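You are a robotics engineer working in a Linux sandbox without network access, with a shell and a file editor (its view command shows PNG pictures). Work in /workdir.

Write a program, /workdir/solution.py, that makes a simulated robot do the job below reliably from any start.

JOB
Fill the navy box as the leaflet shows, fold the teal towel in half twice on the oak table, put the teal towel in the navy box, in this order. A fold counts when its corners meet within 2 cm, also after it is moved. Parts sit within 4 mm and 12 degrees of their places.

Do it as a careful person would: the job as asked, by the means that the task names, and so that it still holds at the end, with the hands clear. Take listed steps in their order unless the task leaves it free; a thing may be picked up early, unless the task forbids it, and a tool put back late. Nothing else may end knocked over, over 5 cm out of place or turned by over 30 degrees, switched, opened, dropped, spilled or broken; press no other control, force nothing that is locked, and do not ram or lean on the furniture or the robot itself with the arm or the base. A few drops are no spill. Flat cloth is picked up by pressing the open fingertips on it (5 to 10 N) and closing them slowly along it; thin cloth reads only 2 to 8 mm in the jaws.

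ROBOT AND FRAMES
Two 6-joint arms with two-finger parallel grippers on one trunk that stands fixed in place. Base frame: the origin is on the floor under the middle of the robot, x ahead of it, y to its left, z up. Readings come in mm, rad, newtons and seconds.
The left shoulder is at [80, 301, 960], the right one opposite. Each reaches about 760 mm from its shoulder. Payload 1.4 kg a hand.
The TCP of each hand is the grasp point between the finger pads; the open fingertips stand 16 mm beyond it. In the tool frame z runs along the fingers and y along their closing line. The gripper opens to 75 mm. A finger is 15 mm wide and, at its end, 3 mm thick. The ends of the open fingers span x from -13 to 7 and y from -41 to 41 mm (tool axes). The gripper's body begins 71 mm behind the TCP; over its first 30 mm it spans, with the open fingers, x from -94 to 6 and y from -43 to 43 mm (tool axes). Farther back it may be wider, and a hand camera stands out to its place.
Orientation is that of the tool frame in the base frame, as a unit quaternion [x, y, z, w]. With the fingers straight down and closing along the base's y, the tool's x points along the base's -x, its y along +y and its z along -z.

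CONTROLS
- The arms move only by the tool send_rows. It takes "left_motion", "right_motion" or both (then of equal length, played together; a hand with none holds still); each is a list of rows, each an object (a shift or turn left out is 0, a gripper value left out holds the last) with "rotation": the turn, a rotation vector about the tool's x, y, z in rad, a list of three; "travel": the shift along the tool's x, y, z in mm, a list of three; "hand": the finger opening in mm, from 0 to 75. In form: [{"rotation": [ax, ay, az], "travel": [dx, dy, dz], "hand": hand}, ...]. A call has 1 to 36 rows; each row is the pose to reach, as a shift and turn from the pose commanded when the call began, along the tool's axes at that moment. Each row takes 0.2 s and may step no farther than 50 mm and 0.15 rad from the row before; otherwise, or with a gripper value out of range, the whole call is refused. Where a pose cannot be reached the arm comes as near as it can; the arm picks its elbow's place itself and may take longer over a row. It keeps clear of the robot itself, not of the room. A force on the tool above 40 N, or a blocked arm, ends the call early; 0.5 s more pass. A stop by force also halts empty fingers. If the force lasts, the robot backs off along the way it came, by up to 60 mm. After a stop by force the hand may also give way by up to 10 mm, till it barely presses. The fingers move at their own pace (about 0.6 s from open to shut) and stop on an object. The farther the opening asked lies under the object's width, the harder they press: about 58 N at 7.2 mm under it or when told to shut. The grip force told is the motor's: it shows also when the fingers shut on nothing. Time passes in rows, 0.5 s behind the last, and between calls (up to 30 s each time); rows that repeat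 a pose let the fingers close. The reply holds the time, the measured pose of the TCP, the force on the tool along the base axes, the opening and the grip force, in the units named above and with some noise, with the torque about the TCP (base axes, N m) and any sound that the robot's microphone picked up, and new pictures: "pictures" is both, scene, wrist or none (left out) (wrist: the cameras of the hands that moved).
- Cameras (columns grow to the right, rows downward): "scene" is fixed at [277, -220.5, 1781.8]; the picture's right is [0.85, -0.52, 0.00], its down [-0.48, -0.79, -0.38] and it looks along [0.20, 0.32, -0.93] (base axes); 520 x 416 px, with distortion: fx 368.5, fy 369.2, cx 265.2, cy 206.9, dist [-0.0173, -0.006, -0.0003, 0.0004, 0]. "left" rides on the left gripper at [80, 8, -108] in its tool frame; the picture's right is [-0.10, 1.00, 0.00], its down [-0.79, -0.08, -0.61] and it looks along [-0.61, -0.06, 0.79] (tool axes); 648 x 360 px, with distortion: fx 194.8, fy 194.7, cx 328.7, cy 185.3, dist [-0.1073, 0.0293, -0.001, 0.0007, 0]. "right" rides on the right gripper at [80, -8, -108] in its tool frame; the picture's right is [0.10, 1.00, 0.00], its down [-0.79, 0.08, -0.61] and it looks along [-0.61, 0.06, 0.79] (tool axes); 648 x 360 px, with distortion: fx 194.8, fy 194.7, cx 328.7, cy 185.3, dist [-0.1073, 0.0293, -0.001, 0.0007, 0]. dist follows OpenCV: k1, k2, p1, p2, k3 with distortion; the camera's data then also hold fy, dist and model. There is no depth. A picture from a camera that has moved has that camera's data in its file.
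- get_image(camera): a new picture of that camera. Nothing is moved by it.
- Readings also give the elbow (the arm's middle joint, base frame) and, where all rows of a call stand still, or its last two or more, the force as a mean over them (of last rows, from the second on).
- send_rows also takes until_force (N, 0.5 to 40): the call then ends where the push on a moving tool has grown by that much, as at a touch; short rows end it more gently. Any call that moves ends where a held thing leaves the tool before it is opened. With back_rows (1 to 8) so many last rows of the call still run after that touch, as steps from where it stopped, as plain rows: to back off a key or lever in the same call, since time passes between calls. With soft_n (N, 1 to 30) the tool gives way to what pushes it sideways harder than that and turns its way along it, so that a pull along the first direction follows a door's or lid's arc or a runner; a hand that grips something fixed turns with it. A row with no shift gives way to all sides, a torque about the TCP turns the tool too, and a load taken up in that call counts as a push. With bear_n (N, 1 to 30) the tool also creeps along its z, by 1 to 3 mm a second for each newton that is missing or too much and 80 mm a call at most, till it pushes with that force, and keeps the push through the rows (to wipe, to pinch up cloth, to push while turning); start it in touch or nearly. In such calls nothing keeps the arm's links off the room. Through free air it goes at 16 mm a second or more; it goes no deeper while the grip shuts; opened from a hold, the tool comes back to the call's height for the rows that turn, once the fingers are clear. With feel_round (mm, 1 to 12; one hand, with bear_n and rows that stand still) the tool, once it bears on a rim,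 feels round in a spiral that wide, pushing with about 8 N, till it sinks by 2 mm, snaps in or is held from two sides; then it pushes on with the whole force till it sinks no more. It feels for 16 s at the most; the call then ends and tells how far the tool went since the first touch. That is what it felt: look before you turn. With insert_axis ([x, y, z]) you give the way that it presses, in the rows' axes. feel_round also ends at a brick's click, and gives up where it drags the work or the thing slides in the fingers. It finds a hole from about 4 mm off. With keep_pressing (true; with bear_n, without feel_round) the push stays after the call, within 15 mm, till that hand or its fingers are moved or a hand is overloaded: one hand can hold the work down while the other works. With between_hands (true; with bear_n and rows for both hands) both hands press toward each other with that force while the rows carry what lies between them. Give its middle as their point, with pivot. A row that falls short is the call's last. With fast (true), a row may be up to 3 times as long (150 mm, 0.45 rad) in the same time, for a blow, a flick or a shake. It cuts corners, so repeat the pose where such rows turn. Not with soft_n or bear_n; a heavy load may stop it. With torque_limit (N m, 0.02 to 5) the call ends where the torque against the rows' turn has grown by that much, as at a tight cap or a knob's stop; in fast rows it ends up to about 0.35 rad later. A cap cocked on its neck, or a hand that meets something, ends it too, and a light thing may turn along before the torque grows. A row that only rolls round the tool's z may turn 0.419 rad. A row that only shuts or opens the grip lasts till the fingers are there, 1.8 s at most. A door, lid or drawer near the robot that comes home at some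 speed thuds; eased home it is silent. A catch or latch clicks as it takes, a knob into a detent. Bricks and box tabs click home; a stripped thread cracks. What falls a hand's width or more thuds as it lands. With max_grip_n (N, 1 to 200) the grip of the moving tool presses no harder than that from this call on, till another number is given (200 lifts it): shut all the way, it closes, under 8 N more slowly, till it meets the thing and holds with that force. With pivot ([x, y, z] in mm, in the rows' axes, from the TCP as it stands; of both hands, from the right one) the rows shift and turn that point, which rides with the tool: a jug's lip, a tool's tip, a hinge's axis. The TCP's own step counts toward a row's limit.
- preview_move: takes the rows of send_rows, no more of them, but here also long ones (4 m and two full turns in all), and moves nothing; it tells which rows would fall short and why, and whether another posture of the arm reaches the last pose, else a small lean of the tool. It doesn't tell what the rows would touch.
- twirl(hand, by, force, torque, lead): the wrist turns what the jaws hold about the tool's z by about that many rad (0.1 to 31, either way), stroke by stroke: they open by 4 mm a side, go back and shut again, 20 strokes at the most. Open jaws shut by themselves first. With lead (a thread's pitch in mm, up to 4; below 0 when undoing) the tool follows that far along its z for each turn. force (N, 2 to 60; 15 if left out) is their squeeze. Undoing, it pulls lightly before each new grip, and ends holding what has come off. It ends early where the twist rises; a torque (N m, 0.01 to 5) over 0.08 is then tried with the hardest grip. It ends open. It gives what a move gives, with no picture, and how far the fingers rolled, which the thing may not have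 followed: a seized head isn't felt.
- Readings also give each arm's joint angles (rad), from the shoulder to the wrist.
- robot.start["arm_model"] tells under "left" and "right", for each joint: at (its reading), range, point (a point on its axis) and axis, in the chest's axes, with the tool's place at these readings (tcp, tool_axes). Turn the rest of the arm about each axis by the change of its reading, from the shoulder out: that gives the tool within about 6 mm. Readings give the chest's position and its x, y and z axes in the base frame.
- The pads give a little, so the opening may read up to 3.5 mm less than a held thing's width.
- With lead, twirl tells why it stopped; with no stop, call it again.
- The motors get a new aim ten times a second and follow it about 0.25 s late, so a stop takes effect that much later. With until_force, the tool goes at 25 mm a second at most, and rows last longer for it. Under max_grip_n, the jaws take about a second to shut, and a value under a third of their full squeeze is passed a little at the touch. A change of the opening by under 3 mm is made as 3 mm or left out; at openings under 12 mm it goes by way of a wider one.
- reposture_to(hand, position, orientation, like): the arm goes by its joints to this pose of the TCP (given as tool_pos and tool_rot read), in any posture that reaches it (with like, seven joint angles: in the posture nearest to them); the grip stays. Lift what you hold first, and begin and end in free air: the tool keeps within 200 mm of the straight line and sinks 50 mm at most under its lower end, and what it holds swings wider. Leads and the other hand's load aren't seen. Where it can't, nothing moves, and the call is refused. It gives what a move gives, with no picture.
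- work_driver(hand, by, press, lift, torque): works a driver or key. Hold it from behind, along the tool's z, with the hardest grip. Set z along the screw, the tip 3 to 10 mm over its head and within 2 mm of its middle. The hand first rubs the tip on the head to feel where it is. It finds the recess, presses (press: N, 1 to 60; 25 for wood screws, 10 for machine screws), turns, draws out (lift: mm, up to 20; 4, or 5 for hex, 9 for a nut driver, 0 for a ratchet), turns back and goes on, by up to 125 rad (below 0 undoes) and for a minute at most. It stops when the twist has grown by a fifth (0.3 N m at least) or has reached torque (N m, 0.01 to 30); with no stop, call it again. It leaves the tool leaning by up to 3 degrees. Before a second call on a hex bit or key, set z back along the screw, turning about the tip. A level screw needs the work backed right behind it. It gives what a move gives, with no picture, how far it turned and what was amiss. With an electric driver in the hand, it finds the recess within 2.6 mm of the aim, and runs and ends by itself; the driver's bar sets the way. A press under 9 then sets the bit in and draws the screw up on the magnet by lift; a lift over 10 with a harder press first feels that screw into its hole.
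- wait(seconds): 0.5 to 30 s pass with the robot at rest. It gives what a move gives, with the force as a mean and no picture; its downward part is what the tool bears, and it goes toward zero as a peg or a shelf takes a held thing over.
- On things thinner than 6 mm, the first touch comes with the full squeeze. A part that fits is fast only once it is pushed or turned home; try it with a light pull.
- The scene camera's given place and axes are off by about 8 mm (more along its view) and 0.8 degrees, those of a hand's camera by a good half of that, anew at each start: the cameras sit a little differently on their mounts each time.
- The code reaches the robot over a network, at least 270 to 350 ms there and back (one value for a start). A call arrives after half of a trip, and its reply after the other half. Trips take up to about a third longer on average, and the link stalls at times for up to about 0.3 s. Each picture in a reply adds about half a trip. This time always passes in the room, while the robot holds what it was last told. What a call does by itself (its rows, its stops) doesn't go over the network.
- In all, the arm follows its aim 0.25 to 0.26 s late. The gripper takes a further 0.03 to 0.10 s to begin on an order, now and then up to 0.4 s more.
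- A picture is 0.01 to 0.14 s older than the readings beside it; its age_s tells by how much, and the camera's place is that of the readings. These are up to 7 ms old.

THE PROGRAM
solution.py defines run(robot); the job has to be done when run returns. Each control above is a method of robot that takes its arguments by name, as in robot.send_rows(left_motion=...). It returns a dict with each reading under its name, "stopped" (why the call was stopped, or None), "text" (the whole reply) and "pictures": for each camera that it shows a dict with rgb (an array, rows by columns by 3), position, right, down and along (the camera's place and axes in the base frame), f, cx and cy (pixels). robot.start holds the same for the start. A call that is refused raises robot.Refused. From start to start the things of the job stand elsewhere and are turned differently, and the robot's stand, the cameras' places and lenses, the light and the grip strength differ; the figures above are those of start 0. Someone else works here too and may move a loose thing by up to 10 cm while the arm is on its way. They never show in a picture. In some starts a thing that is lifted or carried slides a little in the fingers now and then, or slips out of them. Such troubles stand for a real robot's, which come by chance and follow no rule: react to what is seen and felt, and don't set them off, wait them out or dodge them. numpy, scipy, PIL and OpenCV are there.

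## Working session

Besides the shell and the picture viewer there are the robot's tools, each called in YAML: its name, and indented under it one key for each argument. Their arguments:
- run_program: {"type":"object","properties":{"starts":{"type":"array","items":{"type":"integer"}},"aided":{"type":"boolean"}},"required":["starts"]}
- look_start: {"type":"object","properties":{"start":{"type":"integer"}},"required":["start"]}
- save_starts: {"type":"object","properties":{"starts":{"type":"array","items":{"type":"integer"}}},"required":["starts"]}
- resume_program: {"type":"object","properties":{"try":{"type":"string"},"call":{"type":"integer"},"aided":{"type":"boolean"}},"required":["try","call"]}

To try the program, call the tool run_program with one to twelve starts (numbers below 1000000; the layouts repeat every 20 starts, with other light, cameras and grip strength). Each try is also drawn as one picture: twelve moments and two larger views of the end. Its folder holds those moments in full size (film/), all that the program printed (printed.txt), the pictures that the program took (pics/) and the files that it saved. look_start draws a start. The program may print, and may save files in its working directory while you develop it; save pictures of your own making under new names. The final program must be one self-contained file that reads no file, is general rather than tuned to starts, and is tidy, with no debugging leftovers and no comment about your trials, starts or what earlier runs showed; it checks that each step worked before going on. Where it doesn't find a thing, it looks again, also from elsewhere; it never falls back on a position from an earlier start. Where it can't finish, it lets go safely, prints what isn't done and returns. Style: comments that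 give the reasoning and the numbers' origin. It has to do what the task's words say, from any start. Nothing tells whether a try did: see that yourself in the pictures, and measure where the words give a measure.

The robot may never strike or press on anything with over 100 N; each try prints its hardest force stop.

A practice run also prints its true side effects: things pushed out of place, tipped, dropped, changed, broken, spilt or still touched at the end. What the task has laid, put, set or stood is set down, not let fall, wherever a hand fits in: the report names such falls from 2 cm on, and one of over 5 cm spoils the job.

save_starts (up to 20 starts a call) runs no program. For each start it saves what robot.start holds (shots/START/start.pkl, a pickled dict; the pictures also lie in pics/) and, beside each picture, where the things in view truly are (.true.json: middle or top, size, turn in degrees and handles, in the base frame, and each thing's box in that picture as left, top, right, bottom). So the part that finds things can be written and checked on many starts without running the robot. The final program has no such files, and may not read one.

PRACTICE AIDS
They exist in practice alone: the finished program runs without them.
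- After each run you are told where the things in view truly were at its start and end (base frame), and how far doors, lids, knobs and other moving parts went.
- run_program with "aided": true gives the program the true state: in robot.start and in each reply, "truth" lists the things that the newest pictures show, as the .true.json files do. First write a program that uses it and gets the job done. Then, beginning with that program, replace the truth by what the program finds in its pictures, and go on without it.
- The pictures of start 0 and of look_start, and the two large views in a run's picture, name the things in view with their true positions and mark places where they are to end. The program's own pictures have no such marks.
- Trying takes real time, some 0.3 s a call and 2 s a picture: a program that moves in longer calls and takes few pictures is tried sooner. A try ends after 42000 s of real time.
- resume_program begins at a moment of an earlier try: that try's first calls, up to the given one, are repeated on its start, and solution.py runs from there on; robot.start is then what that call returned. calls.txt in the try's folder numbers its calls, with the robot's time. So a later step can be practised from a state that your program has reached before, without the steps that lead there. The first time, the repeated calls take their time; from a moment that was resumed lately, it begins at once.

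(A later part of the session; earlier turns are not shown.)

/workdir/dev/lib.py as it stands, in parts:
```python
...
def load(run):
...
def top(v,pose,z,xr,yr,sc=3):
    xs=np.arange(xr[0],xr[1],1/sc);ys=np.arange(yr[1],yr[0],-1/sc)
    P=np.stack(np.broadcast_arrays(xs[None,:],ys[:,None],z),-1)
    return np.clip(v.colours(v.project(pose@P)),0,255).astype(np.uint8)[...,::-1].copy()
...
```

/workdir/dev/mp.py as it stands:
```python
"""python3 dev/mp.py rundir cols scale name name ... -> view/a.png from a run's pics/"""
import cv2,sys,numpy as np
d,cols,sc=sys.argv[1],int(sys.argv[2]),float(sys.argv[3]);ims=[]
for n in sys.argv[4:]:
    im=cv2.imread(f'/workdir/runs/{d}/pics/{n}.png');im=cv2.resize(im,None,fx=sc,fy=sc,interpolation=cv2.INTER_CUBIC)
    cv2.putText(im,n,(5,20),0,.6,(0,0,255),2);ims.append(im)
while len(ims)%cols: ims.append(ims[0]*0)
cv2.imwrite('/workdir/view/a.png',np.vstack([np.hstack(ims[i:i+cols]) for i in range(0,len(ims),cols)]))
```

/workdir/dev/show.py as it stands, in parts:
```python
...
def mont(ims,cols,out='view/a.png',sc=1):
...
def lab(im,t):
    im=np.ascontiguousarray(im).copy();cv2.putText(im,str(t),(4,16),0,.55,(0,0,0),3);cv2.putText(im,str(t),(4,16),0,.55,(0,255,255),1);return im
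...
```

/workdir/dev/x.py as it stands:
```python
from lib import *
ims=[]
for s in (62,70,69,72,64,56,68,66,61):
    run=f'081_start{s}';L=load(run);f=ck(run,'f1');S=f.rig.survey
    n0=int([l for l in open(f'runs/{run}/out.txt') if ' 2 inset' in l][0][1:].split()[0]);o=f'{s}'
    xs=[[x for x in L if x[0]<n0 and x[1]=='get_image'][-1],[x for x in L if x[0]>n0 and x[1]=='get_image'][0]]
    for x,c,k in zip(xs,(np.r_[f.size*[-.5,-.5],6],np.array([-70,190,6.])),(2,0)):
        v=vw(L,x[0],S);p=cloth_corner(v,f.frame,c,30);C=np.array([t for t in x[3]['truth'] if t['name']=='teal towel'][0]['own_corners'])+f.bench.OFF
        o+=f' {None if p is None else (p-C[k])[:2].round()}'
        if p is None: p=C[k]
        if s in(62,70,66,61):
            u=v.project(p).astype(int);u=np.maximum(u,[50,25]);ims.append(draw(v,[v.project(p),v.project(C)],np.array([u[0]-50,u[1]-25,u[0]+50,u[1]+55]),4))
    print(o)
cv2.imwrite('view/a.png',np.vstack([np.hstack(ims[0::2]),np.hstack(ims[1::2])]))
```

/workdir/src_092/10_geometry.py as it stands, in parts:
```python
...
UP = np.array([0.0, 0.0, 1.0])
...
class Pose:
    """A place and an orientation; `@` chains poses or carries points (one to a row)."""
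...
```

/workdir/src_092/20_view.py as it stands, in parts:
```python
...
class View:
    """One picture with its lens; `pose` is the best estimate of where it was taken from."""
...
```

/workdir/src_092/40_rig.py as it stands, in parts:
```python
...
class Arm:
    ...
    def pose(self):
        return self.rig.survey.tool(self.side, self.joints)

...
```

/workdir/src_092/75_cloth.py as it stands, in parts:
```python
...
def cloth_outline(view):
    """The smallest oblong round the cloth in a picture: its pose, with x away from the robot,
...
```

View /workdir/view/a.png

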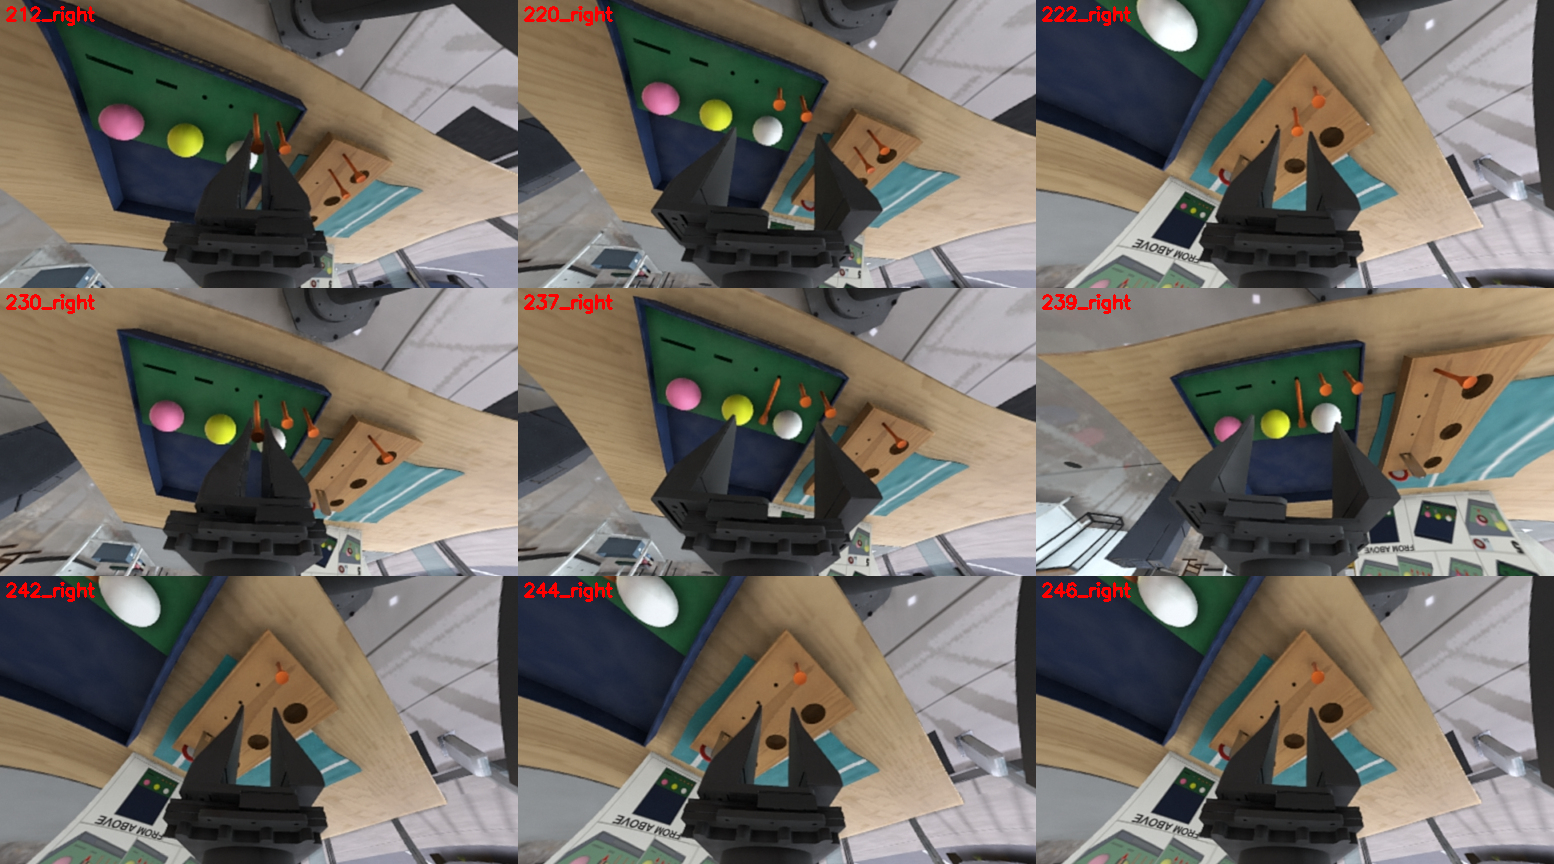

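```bash
cd /workdir && python3 - <<'E'
import cv2,numpy as np
ims=[]
for n in ['193_right','212_right','230_right','237_right']:
    im=cv2.imread(f'runs/093_start314/pics/{n}.png')[90:210,270:390]
    ims.append(cv2.resize(im,None,fx=3.2,fy=3.2,interpolation=cv2.INTER_CUBIC))
cv2.imwrite('view/a.png',np.hstack(ims))
E
cat dev/wrap.py; cat dev/b.sh; ls exp; cat exp/x.py; cat src/40_rig.py
```

```text
# ================================================================ DEV WRAPPER (not in the final program)
import pickle as _pickle, sys as _sys, types as _types, traceback as _tb, os as _os, time as _time, builtins as _bi, io as _io
np.set_printoptions(precision=2, suppress=True, linewidth=200)
_out = None
def say(*a):
    global _out
    if _out is None: _out = open('out.txt', 'a')
    _bi.print(f'[{_REC.n} {_REC.clock:.0f}]', *a, file=_out); _out.flush()
class _P(_pickle.Pickler):
    def persistent_id(self, o):
        if isinstance(o, Rec): return 'robot'
        if isinstance(o, np.ndarray) and o.dtype == np.float32 and o.size > 500000: return 'none'
        if isinstance(o, (type, _types.FunctionType)) and globals().get(getattr(o, '__name__', '')) is o and getattr(o, '__module__', None) == __name__: return 'g:' + o.__name__
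class _U(_pickle.Unpickler):
    def persistent_load(self, k): return _REC if k == 'robot' else None if k == 'none' else globals()[k[2:]]
def checkpoint(tag, state):
    _P(open(f'ck_{tag}.pkl', 'wb')).dump((_REC.n, state)); say('checkpoint', tag)
def restore(path):
    n, state = _U(open(path, 'rb')).load(); _REC.n = n
    return state
class Rec:
    def __init__(s, robot):
        s.r = robot; s.n = 0; s.start = robot.start; s.Refused = robot.Refused; s.clock = 0; s.truth = {}
        s.f = open('log.pkl', 'wb'); s.note('start', {}, robot.start)
    def note(s, name, kw, r):
        s.clock = r.get('clock', s.clock)
        if r.get('pictures'):
            seen = {}
            for t in r.get('truth', []) or []:
                if 'top' in t: continue
                seen.setdefault(t['name'], []).append(t)
            s.truth.update(seen); s.seen = seen
        q = dict(r); q['pictures'] = {k: {**v, 'rgb': cv2.imencode('.png', v['rgb'])[1]} for k, v in (r.get('pictures') or {}).items()}
        _pickle.dump((s.n, name, kw, q), s.f); s.f.flush()
    def __getattr__(s, name):
        f = getattr(s.r, name)
        def g(**kw):
            r = f(**kw)
            if name != 'preview_move' or True: s.n += 1
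            s.note(name, kw, r)
            if name == 'send_rows' and (r['stopped'] or 'out of reach' in r['text']):
                say('  !', r['stopped'], [l for l in r['text'].split('\n') if 'out of reach' in l])
            return r
        return g
_real_run = run
def run(robot):
    global _REC
    _REC = Rec(robot); t0 = _time.time()
    try: _real_run(_REC)
    except Exception: say(_tb.format_exc()); _bi.print(_tb.format_exc()[-400:])
    say('real', round(_time.time() - t0))
cd /workdir && python3 dev/build.py exp/t0.py exp/t2.py exp/trace.py exp/full.py $@
common.py
e1.py
e10.py
e11.py
e2.py
e3.py
e4.py
e5.py
e6.py
e7.py
e8.py
e9.py
filmclose.py
full.py
p.py
r.py
t0.py
t1.py
t2.py
trace.py
x.py
_shows=Part.shows
def shows(p,v,t,h):
    r=_shows(p,v,t,h);say('   shows',p.name,r);return True
Part.shows=shows


# ---------------------------------------------------------------- moving the arms

ROW_SHIFT = 38.0  # mm and
ROW_TURN = 0.12   # rad to a row, which leaves room for the lead under the limits of 50 and 0.15
MAX_ROWS = 36
WIDE_OPEN = 75.0
# Dry friction leaves a moving joint about this far behind its aim.
JOINT_LAG = np.array([0.0025, 0.0065, 0.006, 0.0035, 0.002, 0.002])
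JOINT_STIFFNESS = np.array([80e3, 80e3, 80e3, 10e3, 10e3, 10e3])  # N mm for each rad off its aim
SAFE_Z = TABLE_Z + 120  # the TCP's height at which the fingers clear the tees by 2 cm
REACH_MARGIN = 0.06     # rad to spare in every joint


class Trouble(Exception):
    """A step that could not be done; the text says which."""


def paced(path, speed):
    """Poses, a row apart, along path(share). The pace builds up and dies down over two rows,
    as the soft joints would swing after a sudden start."""
    shares = np.linspace(0, 1, 41)
    poses = [path(share) for share in shares]
    steps = np.array([a.twist_to(b) for a, b in zip(poses, poses[1:])])
    cost = np.r_[0, np.cumsum(np.maximum(np.linalg.norm(steps[:, :3], axis=1) / ROW_TURN,
                                         np.linalg.norm(steps[:, 3:], axis=1) / speed) + 1e-9)]
    pace = np.ones(math.ceil(cost[-1]) + (cost[-1] > 1))
    if len(pace) > 2:
        pace[[0, -1]] = 0.5
    return [path(share) for share in np.interp(np.cumsum(pace) / pace.sum() * cost[-1], cost, shares)]


def holding(point, R, at):
    """The tool pose with axes R that brings its own point `at` to a point."""
    return Pose(point - R @ at, R)


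class Arm:
    """One arm. Its methods take true poses; a row is what the joints should then read."""

    def __init__(self, rig, side):
        self.rig, self.side = rig, side
        self.halted()
        self.adrift = False
        self.barred = []  # joint angles that the robot would not go to, for its own body

    def halted(self):
        """A stop has set the aim to about where the arm is."""
        self.aim = forward(self.side, self.joints)[0]
        self.wanted, self.lead = self.joints, np.zeros(6)
        self.droop = np.zeros(6)  # the twist by which the aim must lie off to bear a load
        self.push = 0.0           # N that the fingertips are to press down with
        self.adrift = True

    def _reading(self, name):
        return self.rig.reply[f"{self.side}_{name}"]

    @property
    def joints(self):
        return joints_of(self.side, self._reading("joint angles"))

    @property
    def pose(self):
        return self.rig.survey.tool(self.side, self.joints)

    @property
    def opening(self):
        return float(self._reading("gripper_width"))

    @property
    def force(self):
        return np.array(self.rig.reply.get(f"{self.side}_mean force", self._reading("ft_force")))

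    def bearing(self, point):
        x, y, _ = point - SHOULDER[self.side]
        return math.atan2(y, x)

    def slack(self, pose):
        q = self.rig.survey.joints_for(self.side, pose)
        return min(joint_slack(q), stand_gap(self.side, q) / 100, *(norm(q - bar) - 0.15 for bar in self.barred))

    def eased(self, pose, about=FINGERTIP, margin=REACH_MARGIN):
        """The pose, leant away from or toward the arm's foot no farther than its reach needs."""
        point = pose @ about
        axis = unit(np.cross(point - SHOULDER[self.side], UP))
        tried = []
        for angle in sorted(np.arange(-30, 65) * 0.02, key=abs):
            leant = holding(point, turn(axis * angle) @ pose.R, about)
            tried.append((self.slack(leant), leant))
            if tried[-1][0] >= margin:
                break
        return max(tried, key=lambda option: option[0])[1]

    def row(self, pose):
        q = self.rig.survey.joints_for(self.side, pose)
        if joint_slack(q) < -0.02:
            raise Trouble(f"the {self.side} arm cannot reach {np.round(pose.p)}")
        return q

    def line(self, q0, q1, speed=ROW_SHIFT):
        """Rows along a straight line."""
        start, end = forward(self.side, q0)[0], forward(self.side, q1)[0]
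        rows = [inverse(self.side, pose) for pose in paced(lambda share: start.blend(end, share), speed)]
        return rows if min(map(joint_slack, rows)) > -0.022 else self.swing(q0, q1, speed)

    def swing(self, q0, q1, speed=ROW_SHIFT):
        """Rows round the arm's foot: bearing, distance, height and the wrist's joints change
        evenly. Unlike a straight line, this stays within reach and within the joints' ranges."""
        side = self.side
        p0, p1 = ((forward(side, q)[0].p - SHOULDER[side]) @ about_z(q[0]) for q in (q0, q1))

        def path(share):
            q = q0 + (q1 - q0) * share
            by_joints = forward(side, q)[0]
            even = Pose(SHOULDER[side] + about_z(q[0]) @ (p0 + (p1 - p0) * share), by_joints.R)
            return by_joints.blend(even, np.clip(joint_slack(inverse(side, even)) / 0.04 + 0.5, 0, 1))

        return [inverse(side, pose) for pose in paced(path, speed)]

    def route(self, pose, height=SAFE_Z):
        """Rows up to a height, round to above a pose and down to it."""
        now = self.rig.survey.tool(self.side, self.wanted)
        rows = [self.wanted]
        if now.p[2] < height - 5:
            rows += self.line(rows[-1], self.row(self.eased(now.at_height(height))))
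        if pose.p[2] < height - 5:
            rows += self.swing(rows[-1], self.row(self.eased(pose.at_height(height))))
            return rows[1:] + self.line(rows[-1], self.row(pose), 25)
        return rows[1:] + self.swing(rows[-1], self.row(pose))

    def aim_for(self, q):
        """The pose to ask for: each joint is led by its lag, the way it is going, and by as
        much as it yields under the push. Merely aiming lower would make the soft wrist skid."""
        self.lead = np.clip(self.lead + (q - self.wanted) * 10, -JOINT_LAG, JOINT_LAG)
        self.wanted = q
        tool, points, axes = forward(self.side, q)
        levers = np.cross(axes, tool @ FINGERTIP - points)[:, 2]
        return forward(self.side, q + self.lead - self.push * levers / JOINT_STIFFNESS)[0].nudged(self.droop)

    def play(self, rows, opening=None, **options):
        return self.rig.play({self: (rows, opening)}, **options)

    def move(self, pose, speed=ROW_SHIFT, opening=None):
        return self.play(self.line(self.wanted, self.row(self.eased(pose, margin=0.0)), speed), opening)

    def travel(self, pose, opening=None, height=SAFE_Z):
        self.droop = np.zeros(6)
        whole = self.play(self.route(pose, height), opening)
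        if whole and self.adrift:
            self.anchor()
        return whole

    def grip(self, opening, **options):
        """Work the fingers. The lead is taken back, or the joints would creep on toward it."""
        self.lead = np.zeros(6)
        return self.play([self.wanted], opening, **options)

    def anchor(self):
        """Rows count from the last aim, which a stop leaves unknown by some millimetres.
        A move by the joints to where the arm already is sets it anew."""
        q = self.joints
        aim = forward(self.side, q)[0]
        try:
            self.rig.reply = self.rig.robot.reposture_to(
                hand=self.side, position=aim.p.tolist(), like=list(self._reading("joint angles")),
                orientation=Rotation.from_matrix(aim.R).as_quat().tolist())
        except self.rig.robot.Refused:
            return
        self.aim, self.wanted, self.lead, self.adrift = aim, q, np.zeros(6), False

    def settle(self, pose, within, back=0.0):
        """In free air: if the TCP has missed its place, aim off by as much. Friction holds a
        joint that is to turn back, so for fine work the hand comes down again from `back`."""
        miss = self.pose.twist_to(pose)
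        if norm(miss[3:]) > within:
            self.droop = self.droop + miss
            high, low = self.row(self.eased(pose.raised(back), margin=0.0)), self.wanted
            self.play([high, high] + self.line(high, low, 5))

    def approach(self, pose, speed, within=2.0):
        """Lower the open fingers round a thing. Tells whether they got there freely: closing on
        something that they stand on would wedge them with great force."""
        if not self.move(pose, speed) or self.force[2] > 4 and self.pose.p[2] > pose.p[2] + 3:
            return False
        if norm(self.pose.p - pose.p) < 9:
            self.settle(pose, within, 9)
        return norm(self.pose.p - pose.p) < 4.5

    def set_down(self):
        """Lower what the fingers hold till it touches, let go and rise."""
        if self._reading("finger_force") > 5:
            self.droop = np.zeros(6)
            low = self.row(self.eased(self.pose.at_height(TABLE_Z + 18)))
            self.play(self.line(self.wanted, low, 5), 0, until_force=8)
            self.grip(min(self.opening + 24, WIDE_OPEN))
            self.move(self.pose.raised(60), 15)

    def needs(self, view, seen):
        """A point or pose in a picture just taken, as this arm's readings need it."""
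        return self.pose @ view.tool.inv() @ seen

    def look(self):
        return self.rig.look(self.side)


class Rig:
    """The robot, its last reply and what has been learnt about its errors."""

    def __init__(self, robot):
        self.robot = robot
        self.reply = robot.start
        self.survey = Survey()
        self.left, self.right = Arm(self, "left"), Arm(self, "right")
        self.arms = {"left": self.left, "right": self.right}

    def play(self, tracks, **options):
        """Send each arm its rows and its opening, one number or one to a row. The shorter
        track waits at its end. Tells whether all rows were run."""
        steps, last = [], {arm: arm.aim for arm in tracks}
        for k in range(max(len(rows) for rows, _ in tracks.values())):
            aims = {arm: arm.aim_for(rows[min(k, len(rows) - 1)]) for arm, (rows, _) in tracks.items()}
            twists = [last[arm].twist_to(aims[arm]) for arm in tracks]
            pieces = 1 + int(max(max(norm(t[:3]) / 0.145, norm(t[3:]) / 48) for t in twists))
            steps += [(k, {arm: last[arm].blend(aims[arm], (n + 1) / pieces) for arm in tracks})
                      for n in range(pieces)]
            last = aims
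        for first in range(0, len(steps), MAX_ROWS):
            chunk = steps[first:first + MAX_ROWS]
            motions = {}
            for arm, (_, opening) in tracks.items():
                rows = motions[f"{arm.side}_motion"] = []
                for k, aims in chunk:
                    step = arm.aim.inv() @ aims[arm]
                    rows.append({"rotation": turn_vector(step.R).tolist(), "travel": step.p.tolist()})
                    if opening is not None:
                        rows[-1]["hand"] = float(np.ravel(opening)[min(k, np.size(opening) - 1)])
                arm.aim = chunk[-1][1][arm]
            self.reply = self.robot.send_rows(**motions, **options)
            for arm in tracks:
                if re.search(f"{arm.side} hand out of reach.*robot's body", self.reply["text"]):
                    arm.barred.append(arm.joints)
            if self.reply["stopped"] or "out of reach" in self.reply["text"]:
                # A stop holds both arms where they are, also one that had no rows.
                for arm in self.arms.values() if self.reply["stopped"] else tracks:
                    arm.halted()
                return False
        return True

    def look(self, name):
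        view = View(name, self.robot.get_image(camera=name)["pictures"][name])
        if name != "scene":
            view.joints, view.opening = self.arms[name].joints, self.arms[name].opening
        return self.survey.place(view)
```

View /workdir/view/a.png

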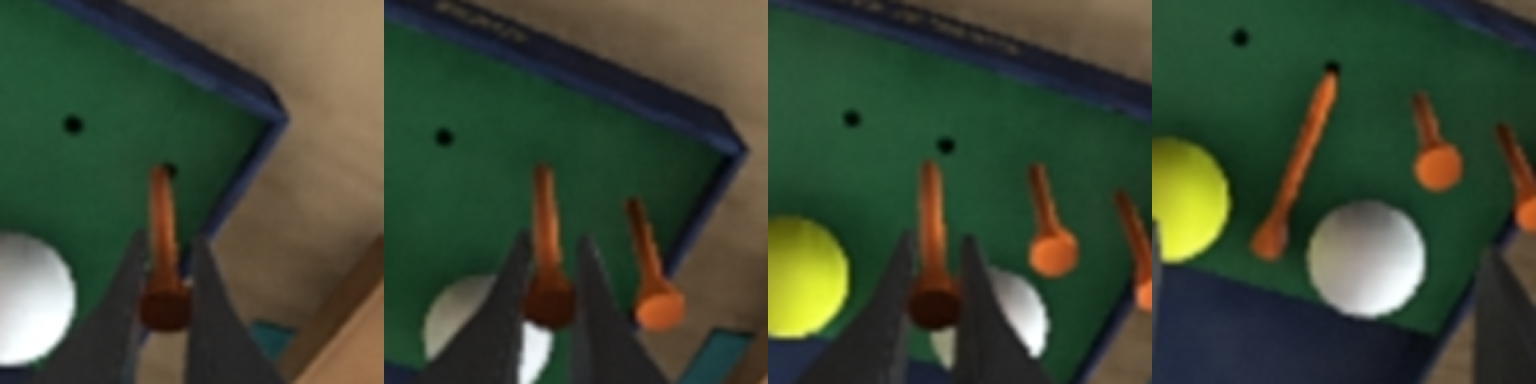

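```bash
cd /workdir && cat > exp/probe.py <<'E'
def run(robot):
    s = robot.start
    print({k: s[k] for k in s if k.startswith("right_") and ("force" in k or "pos" in k or "width" in k or "torque" in k)}, s.get("stopped"))
    r = robot.get_image(camera="right")
    print([(t["middle"], t.get("turn"), t.get("size")) for t in r.get("truth", []) if "tee" in t["name"]])
E
cp exp/probe.py solution.py
```

```text
(no output)
```

resume_program:
  try: "093_start314"
  call: 196
  aided: true

```text
start 314: the program crashed; ended at 374 s after 1 calls; force stops 0; side effects: giftset peg is still touched; picture: runs/094_start314/film.png
truly, at the start (base frame, mm): white gift ball middle [672.0, 378.0, 761.0], turned -27.0 degrees; yellow gift ball middle [424.0, 549.0, 761.0], turned -74.0 degrees; pink gift ball middle [599.0, 331.0, 761.0], turned 121.0 degrees; orange golf tee middle [319.0, 345.0, 781.0], turned -90.0 degrees; orange golf tee middle [354.0, 346.0, 781.0], turned -90.0 degrees; orange golf tee middle [390.0, 346.0, 781.0], turned -90.0 degrees; orange golf tee middle [426.0, 346.0, 781.0], turned -90.0 degrees; silver pitch repairer middle [474.0, 345.0, 782.0], turned -90.0 degrees; red ball marker middle [524.0, 345.0, 766.0], turned -90.0 degrees; teal towel middle [508.0, 72.0, 743.0], its own corners [[360.0, 267.0, 743.0], [368.0, -114.0, 743.0], [647.0, -118.0, 743.0], [638.0, 263.0, 745.0]], 100% lying open; oak table top [590.0, 50.0, 740.0], turned -90.0 degrees; navy box top [511.0, -285.0, 746.0], turned -90.0 degrees; wooden stock block middle [425.0, 382.0, 751.0], turned -90.0 degrees; navy box middle [450.0, -285.0, 757.0], turned -90.0 degrees
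truly, at the end (base frame, mm): white gift ball middle [377.0, -210.0, 777.0], turned -166.0 degrees; yellow gift ball middle [377.0, -285.0, 777.0], turned 113.0 degrees; pink gift ball middle [377.0, -360.0, 777.0], turned -33.0 degrees; orange golf tee middle [327.0, -63.0, 786.0], turned -90.0 degrees; orange golf tee middle [321.0, -242.0, 825.0], turned -127.0 degrees; orange golf tee middle [318.0, -213.0, 781.0], turned -108.0 degrees; orange golf tee middle [319.0, -181.0, 781.0], turned -99.0 degrees; silver pitch repairer middle [483.0, -62.0, 787.0], turned -90.0 degrees; red ball marker middle [536.0, -63.0, 771.0], turned -90.0 degrees; teal towel middle [508.0, 72.0, 743.0], its own corners [[360.0, 267.0, 743.0], [369.0, -114.0, 743.0], [647.0, -118.0, 743.0], [638.0, 263.0, 745.0]], 100% lying open; oak table top [590.0, 50.0, 740.0], turned -90.0 degrees; navy box top [511.0, -285.0, 746.0], turned -90.0 degrees; navy box middle [450.0, -285.0, 757.0], turned -90.0 degrees; wooden stock block middle [436.0, -24.0, 756.0], turned -90.0 degrees
{'right_tool_pos': [315.2, -243.2, 827.3], 'right_ft_force': [0.3, -0.1, -0.1], 'right_ft_torque': [0.04, 0.01, 0.0], 'right_gripper_width': 7.2, 'right_finger_force': 56.3} None
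Traceback (most recent call last):
  File "solution.py", line 5, in run
    print([(t["middle"], t.get("turn"), t.get("size")) for t in r.get("truth", []) if "tee" in t["name"]])
            ~^^^^^^^^^^
KeyError: 'middle'
```

resume_program:
  try: "093_start314"
  call: 197
  aided: true

```text
start 314: the program crashed; ended at 376 s after 1 calls; force stops 0; side effects: giftset peg is still touched; picture: runs/095_start314/film.png
truly, at the start (base frame, mm): white gift ball middle [672.0, 378.0, 761.0], turned -27.0 degrees; yellow gift ball middle [424.0, 549.0, 761.0], turned -74.0 degrees; pink gift ball middle [599.0, 331.0, 761.0], turned 121.0 degrees; orange golf tee middle [319.0, 345.0, 781.0], turned -90.0 degrees; orange golf tee middle [354.0, 346.0, 781.0], turned -90.0 degrees; orange golf tee middle [390.0, 346.0, 781.0], turned -90.0 degrees; orange golf tee middle [426.0, 346.0, 781.0], turned -90.0 degrees; silver pitch repairer middle [474.0, 345.0, 782.0], turned -90.0 degrees; red ball marker middle [524.0, 345.0, 766.0], turned -90.0 degrees; teal towel middle [508.0, 72.0, 743.0], its own corners [[360.0, 267.0, 743.0], [368.0, -114.0, 743.0], [647.0, -118.0, 743.0], [638.0, 263.0, 745.0]], 100% lying open; oak table top [590.0, 50.0, 740.0], turned -90.0 degrees; navy box top [511.0, -285.0, 746.0], turned -90.0 degrees; wooden stock block middle [425.0, 382.0, 751.0], turned -90.0 degrees; navy box middle [450.0, -285.0, 757.0], turned -90.0 degrees
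truly, at the end (base frame, mm): white gift ball middle [377.0, -210.0, 777.0], turned -166.0 degrees; yellow gift ball middle [377.0, -285.0, 777.0], turned 113.0 degrees; pink gift ball middle [377.0, -360.0, 777.0], turned -33.0 degrees; orange golf tee middle [327.0, -63.0, 786.0], turned -90.0 degrees; orange golf tee middle [318.0, -244.0, 789.0], turned -118.0 degrees; orange golf tee middle [318.0, -213.0, 781.0], turned -108.0 degrees; orange golf tee middle [319.0, -181.0, 781.0], turned -99.0 degrees; silver pitch repairer middle [483.0, -62.0, 787.0], turned -90.0 degrees; red ball marker middle [536.0, -63.0, 771.0], turned -90.0 degrees; teal towel middle [508.0, 72.0, 743.0], its own corners [[360.0, 267.0, 743.0], [369.0, -114.0, 743.0], [647.0, -118.0, 743.0], [638.0, 263.0, 745.0]], 100% lying open; oak table top [590.0, 50.0, 740.0], turned -90.0 degrees; navy box middle [450.0, -285.0, 757.0], turned -90.0 degrees; wooden stock block middle [436.0, -24.0, 756.0], turned -90.0 degrees
{'right_tool_pos': [315.5, -243.2, 821.0], 'right_ft_force': [0.3, -0.1, -0.1], 'right_ft_torque': [0.05, 0.01, 0.01], 'right_gripper_width': 10.2, 'right_finger_force': 56.3} None
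Traceback (most recent call last):
  File "solution.py", line 5, in run
    print([(t["middle"], t.get("turn"), t.get("size")) for t in r.get("truth", []) if "tee" in t["name"]])
            ~^^^^^^^^^^
KeyError: 'middle'
```

resume_program:
  try: "093_start314"
  call: 198
  aided: true

```text
start 314: the program crashed; ended at 377 s after 1 calls; force stops 0; side effects: giftset peg is still touched; picture: runs/096_start314/film.png
truly, at the start (base frame, mm): white gift ball middle [672.0, 378.0, 761.0], turned -27.0 degrees; yellow gift ball middle [424.0, 549.0, 761.0], turned -74.0 degrees; pink gift ball middle [599.0, 331.0, 761.0], turned 121.0 degrees; orange golf tee middle [319.0, 345.0, 781.0], turned -90.0 degrees; orange golf tee middle [354.0, 346.0, 781.0], turned -90.0 degrees; orange golf tee middle [390.0, 346.0, 781.0], turned -90.0 degrees; orange golf tee middle [426.0, 346.0, 781.0], turned -90.0 degrees; silver pitch repairer middle [474.0, 345.0, 782.0], turned -90.0 degrees; red ball marker middle [524.0, 345.0, 766.0], turned -90.0 degrees; teal towel middle [508.0, 72.0, 743.0], its own corners [[360.0, 267.0, 743.0], [368.0, -114.0, 743.0], [647.0, -118.0, 743.0], [638.0, 263.0, 745.0]], 100% lying open; oak table top [590.0, 50.0, 740.0], turned -90.0 degrees; navy box top [511.0, -285.0, 746.0], turned -90.0 degrees; wooden stock block middle [425.0, 382.0, 751.0], turned -90.0 degrees; navy box middle [450.0, -285.0, 757.0], turned -90.0 degrees
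truly, at the end (base frame, mm): white gift ball middle [377.0, -210.0, 777.0], turned -166.0 degrees; yellow gift ball middle [377.0, -285.0, 777.0], turned 113.0 degrees; pink gift ball middle [377.0, -360.0, 777.0], turned -33.0 degrees; orange golf tee middle [327.0, -63.0, 786.0], turned -90.0 degrees; orange golf tee middle [318.0, -244.0, 781.0], turned -118.0 degrees; orange golf tee middle [318.0, -213.0, 781.0], turned -108.0 degrees; orange golf tee middle [319.0, -181.0, 781.0], turned -99.0 degrees; silver pitch repairer middle [483.0, -62.0, 787.0], turned -90.0 degrees; red ball marker middle [536.0, -63.0, 771.0], turned -90.0 degrees; teal towel middle [508.0, 72.0, 743.0], its own corners [[360.0, 267.0, 743.0], [369.0, -114.0, 743.0], [647.0, -118.0, 743.0], [638.0, 263.0, 745.0]], 100% lying open; oak table top [590.0, 50.0, 740.0], turned -90.0 degrees; navy box middle [450.0, -285.0, 757.0], turned -90.0 degrees; wooden stock block middle [436.0, -24.0, 756.0], turned -90.0 degrees
{'right_tool_pos': [315.6, -243.2, 812.5], 'right_ft_force': [0.2, -0.1, 2.0], 'right_ft_torque': [0.04, 0.0, 0.01], 'right_gripper_width': 10.2, 'right_finger_force': 56.3} None
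Traceback (most recent call last):
  File "solution.py", line 5, in run
    print([(t["middle"], t.get("turn"), t.get("size")) for t in r.get("truth", []) if "tee" in t["name"]])
            ~^^^^^^^^^^
KeyError: 'middle'
```

```bash
cd /workdir && cp final_092.py solution.py; ls runs/09[456]_start314/pics; python3 - <<'E'
import cv2,numpy as np,glob
ims=[]
for r in ['094','095','096']:
    f=sorted(glob.glob(f'runs/{r}_start314/pics/*right.png'))[-1]
    im=cv2.imread(f)[90:290,240:420]
    ims.append(cv2.resize(im,None,fx=2.8,fy=2.8,interpolation=cv2.INTER_CUBIC))
cv2.imwrite('view/a.png',np.hstack(ims))
E
```

```text
runs/094_start314/pics:
236_right.json
236_right.png

runs/095_start314/pics:
238_right.json
238_right.png

runs/096_start314/pics:
239_right.json
239_right.png
```

View /workdir/view/a.png

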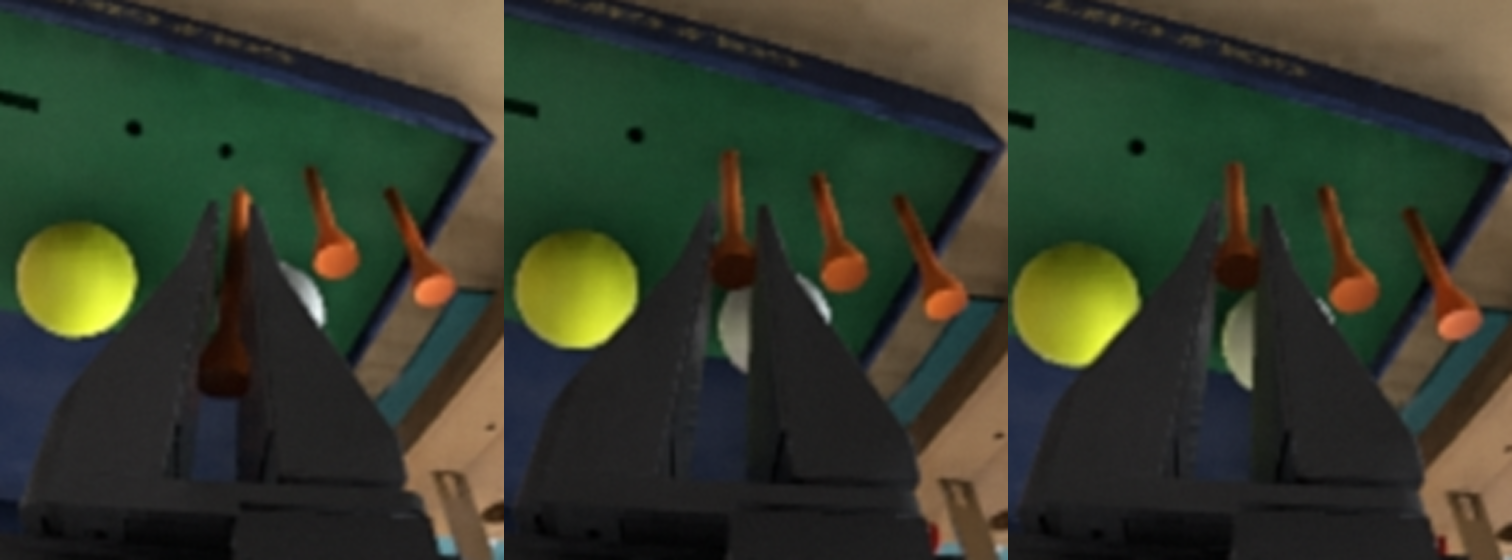

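```bash
cd /workdir
ls runs/093_start318/pics | grep png | tail -16 | tr '\n' ' '; N=$(ls runs/093_start318/pics | grep png | sed 's/.png//' | tail -15 | head -12 | tr '\n' ' '); python3 dev/mp.py 093_start318 3 0.8 $N
```

```text
355_right.png 361_left.png 364_right.png 371_right.png 378_left.png 381_right.png 388_right.png 390_right.png 396_right.png 399_left.png 406_left.png 409_left.png 412_left.png 414_left.png 416_left.png 422_left.png 
```

View /workdir/view/a.png

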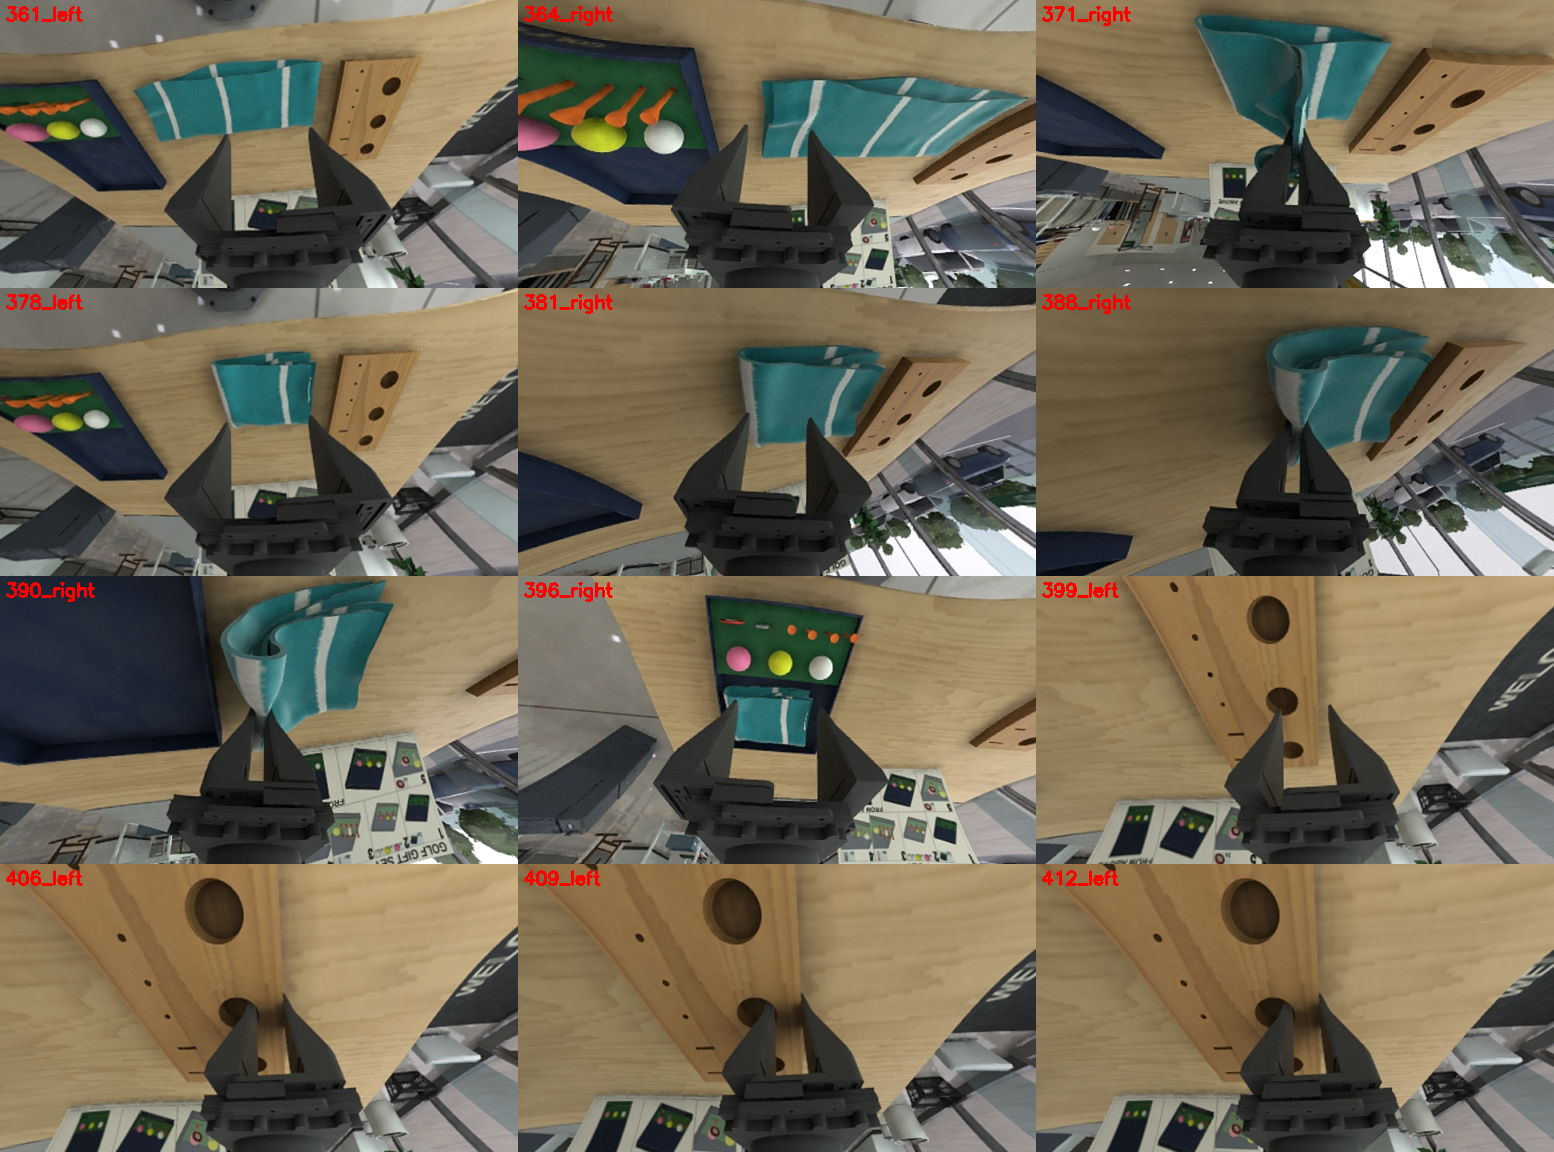

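```bash
cd /workdir && cat dev/stack.py; cat dev/lib.py | head -50; cat runs/093_start318/pics/361_left.json | head -c 600
```

```text
"""python3 dev/stack.py run_start ... : the stack as the right hand sights it before lifting"""
from lib import *
ims=[]
for a in sys.argv[1:]:
    r,s=a.split('_');d=f'{r}_start{s}'
    n2=int([l for l in open(f'/workdir/runs/{d}/out.txt') if 'STAGE 1' in l][-1][1:].split()[0])
    for n,name,kw,rr in load(d):
        if n>n2 and 'right' in rr['pictures']:
            im=rr['pictures']['right']['rgb'][...,::-1][10:210,200:540]
            ims.append(lab(cv2.resize(im,None,fx=1.25,fy=1.25,interpolation=cv2.INTER_CUBIC),a));break
mont(ims,3)
import glob,pickle,sys,json
for _f in sorted(glob.glob('/workdir/src/*.py')): exec(compile(open(_f).read(),_f,'exec'))
from show import mont,lab,scat
np.set_printoptions(precision=2,suppress=True,linewidth=170)
def load(run):
    import os
    f=open(glob.glob(f'/workdir/runs/{run}*/log.pkl' if '_' not in run else f'/workdir/runs/{run}/log.pkl')[0],'rb');L=[]
    while True:
        try: n,name,kw,r=pickle.load(f)
        except EOFError: return L
        for v in r['pictures'].values(): v['rgb']=cv2.imdecode(v['rgb'],1)
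        if name=='get_image': r={**L[-1][3],**r}
        L.append((n,name,kw,r))
def mk(r,h):
    v=View(h,r['pictures'][h])
    if h!='scene':
        v.joints=joints_of(h,r[h+'_joint angles']);v.read=forward(h,v.joints)[0];v.opening=r[h+'_gripper_width']
    return v
def old(run):
    return pickle.load(open(f'/workdir/runs/{run}/log.pkl','rb'))
def top(v,pose,z,xr,yr,sc=3):
    xs=np.arange(xr[0],xr[1],1/sc);ys=np.arange(yr[1],yr[0],-1/sc)
    P=np.stack(np.broadcast_arrays(xs[None,:],ys[:,None],z),-1)
    return np.clip(v.colours(v.project(pose@P)),0,255).astype(np.uint8)[...,::-1].copy()
def shot(s):
    st=pickle.load(open(f'/workdir/shots/{s}/start.pkl','rb'));T={}
    for c in('left','right','scene'):
        for t in json.load(open(f'/workdir/shots/{s}/pics/000_{c}.true.json'))['things']:
            if 'centre' in t: T[t['name']]=t
    return st,T
class _U(pickle.Unpickler):
    def persistent_load(self,k): return None if k in('robot','none') else globals()[k[2:]]
def ck(run,tag): return _U(open(glob.glob(f'/workdir/runs/{run}*/ck_{tag}.pkl' if '_' not in run else f'/workdir/runs/{run}/ck_{tag}.pkl')[0],'rb')).load()[1]
def vw(L,n,survey,h=None):
    r=[x for x in L if x[0]>=n and x[1]=='get_image'][0][3];h=h or list(r['pictures'])[0]
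    return survey.place(mk(r,h))
def draw(v,pts,crop,sc=6,cols=((0,255,255),(255,0,255),(255,255,0),(0,0,255))):
    im=cv2.resize(np.clip(v.rgb,0,255).astype(np.uint8)[crop[1]:crop[3],crop[0]:crop[2],::-1],None,fx=sc,fy=sc,interpolation=cv2.INTER_CUBIC)
    for P,c in zip(pts,cols):
        for p in np.atleast_2d(P): cv2.circle(im,tuple(int(x) for x in (p-crop[:2]+0.5)*sc),1,c,-1)
    return im
def aims(L,h):
    """per send_rows call of this arm: n, list of aim joints per row, reading joints"""
    aim=forward(h,joints_of(h,L[0][3][h+'_joint angles']))[0];out=[]
    for n,name,kw,r in L[1:]:
        q=joints_of(h,r[h+'_joint angles'])
        if name=='send_rows' and h+'_motion' in kw:
            ps=[aim@Pose(x['travel'],turn(x['rotation'])) for x in kw[h+'_motion']]
            out.append((n,[inverse(h,aim)]+[inverse(h,p) for p in ps],q,r));aim=ps[-1]
        if name=='reposture_to' and kw['hand']==h: aim=Pose(kw['position'],Rotation.from_quat(kw['orientation']).as_matrix())
{"position": [294.4, 138.2, 1061.9], "right": [0.044, 0.999, 0.0077], "down": [0.768, -0.0387, 0.6392], "along": [0.6389, -0.0222, -0.769], "f": 194.8, "cx": 328.7, "cy": 185.3, "fy": 194.7, "dist": [-0.1073, 0.0293, -0.001, 0.0007, 0], "model": "radial", "age_s": 0.102}
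```

```bash
cd /workdir && cat > dev/tops.py <<'E'
"""python3 dev/tops.py R_S ... : rectified overviews (strip, stack) from a final-build run's pics"""
from lib import *
def pic(f):
    j=json.load(open(f[:-4]+'.json'));j['rgb']=cv2.imread(f)[...,::-1];return View('x',j)
rows=[]
for a in sys.argv[1:]:
    r,s=a.split('_');got={}
    for f in sorted(glob.glob(f'/workdir/runs/{r}_start{s}/pics/*t.png'))[-22:]:
        v=pic(f)
        if v.pose.p[2]<1040: continue
        o=cloth_outline(v)
        if o is None: continue
        k='open' if o[1][0]>220 else 'strip' if o[1][1]>280 else 'stack'
        if k!='open': got.setdefault(k,(v,o,f))
    ims=[]
    for k,w in(('strip',215),('stack',125)):
        v,o,f=got[k];im=top(v,Pose(o[0].p),10,(-100,100),(-w,w),1.15)
        ims.append(lab(np.rot90(im).copy(),a+' '+f.split('/')[-1][:5]))
    rows.append(np.hstack(ims))
mont(rows,2)
E
cd dev && python3 tops.py 093_318 092_305 092_306 092_310 092_308 093_312 093_317 092_303
```

```text
(no output)
```

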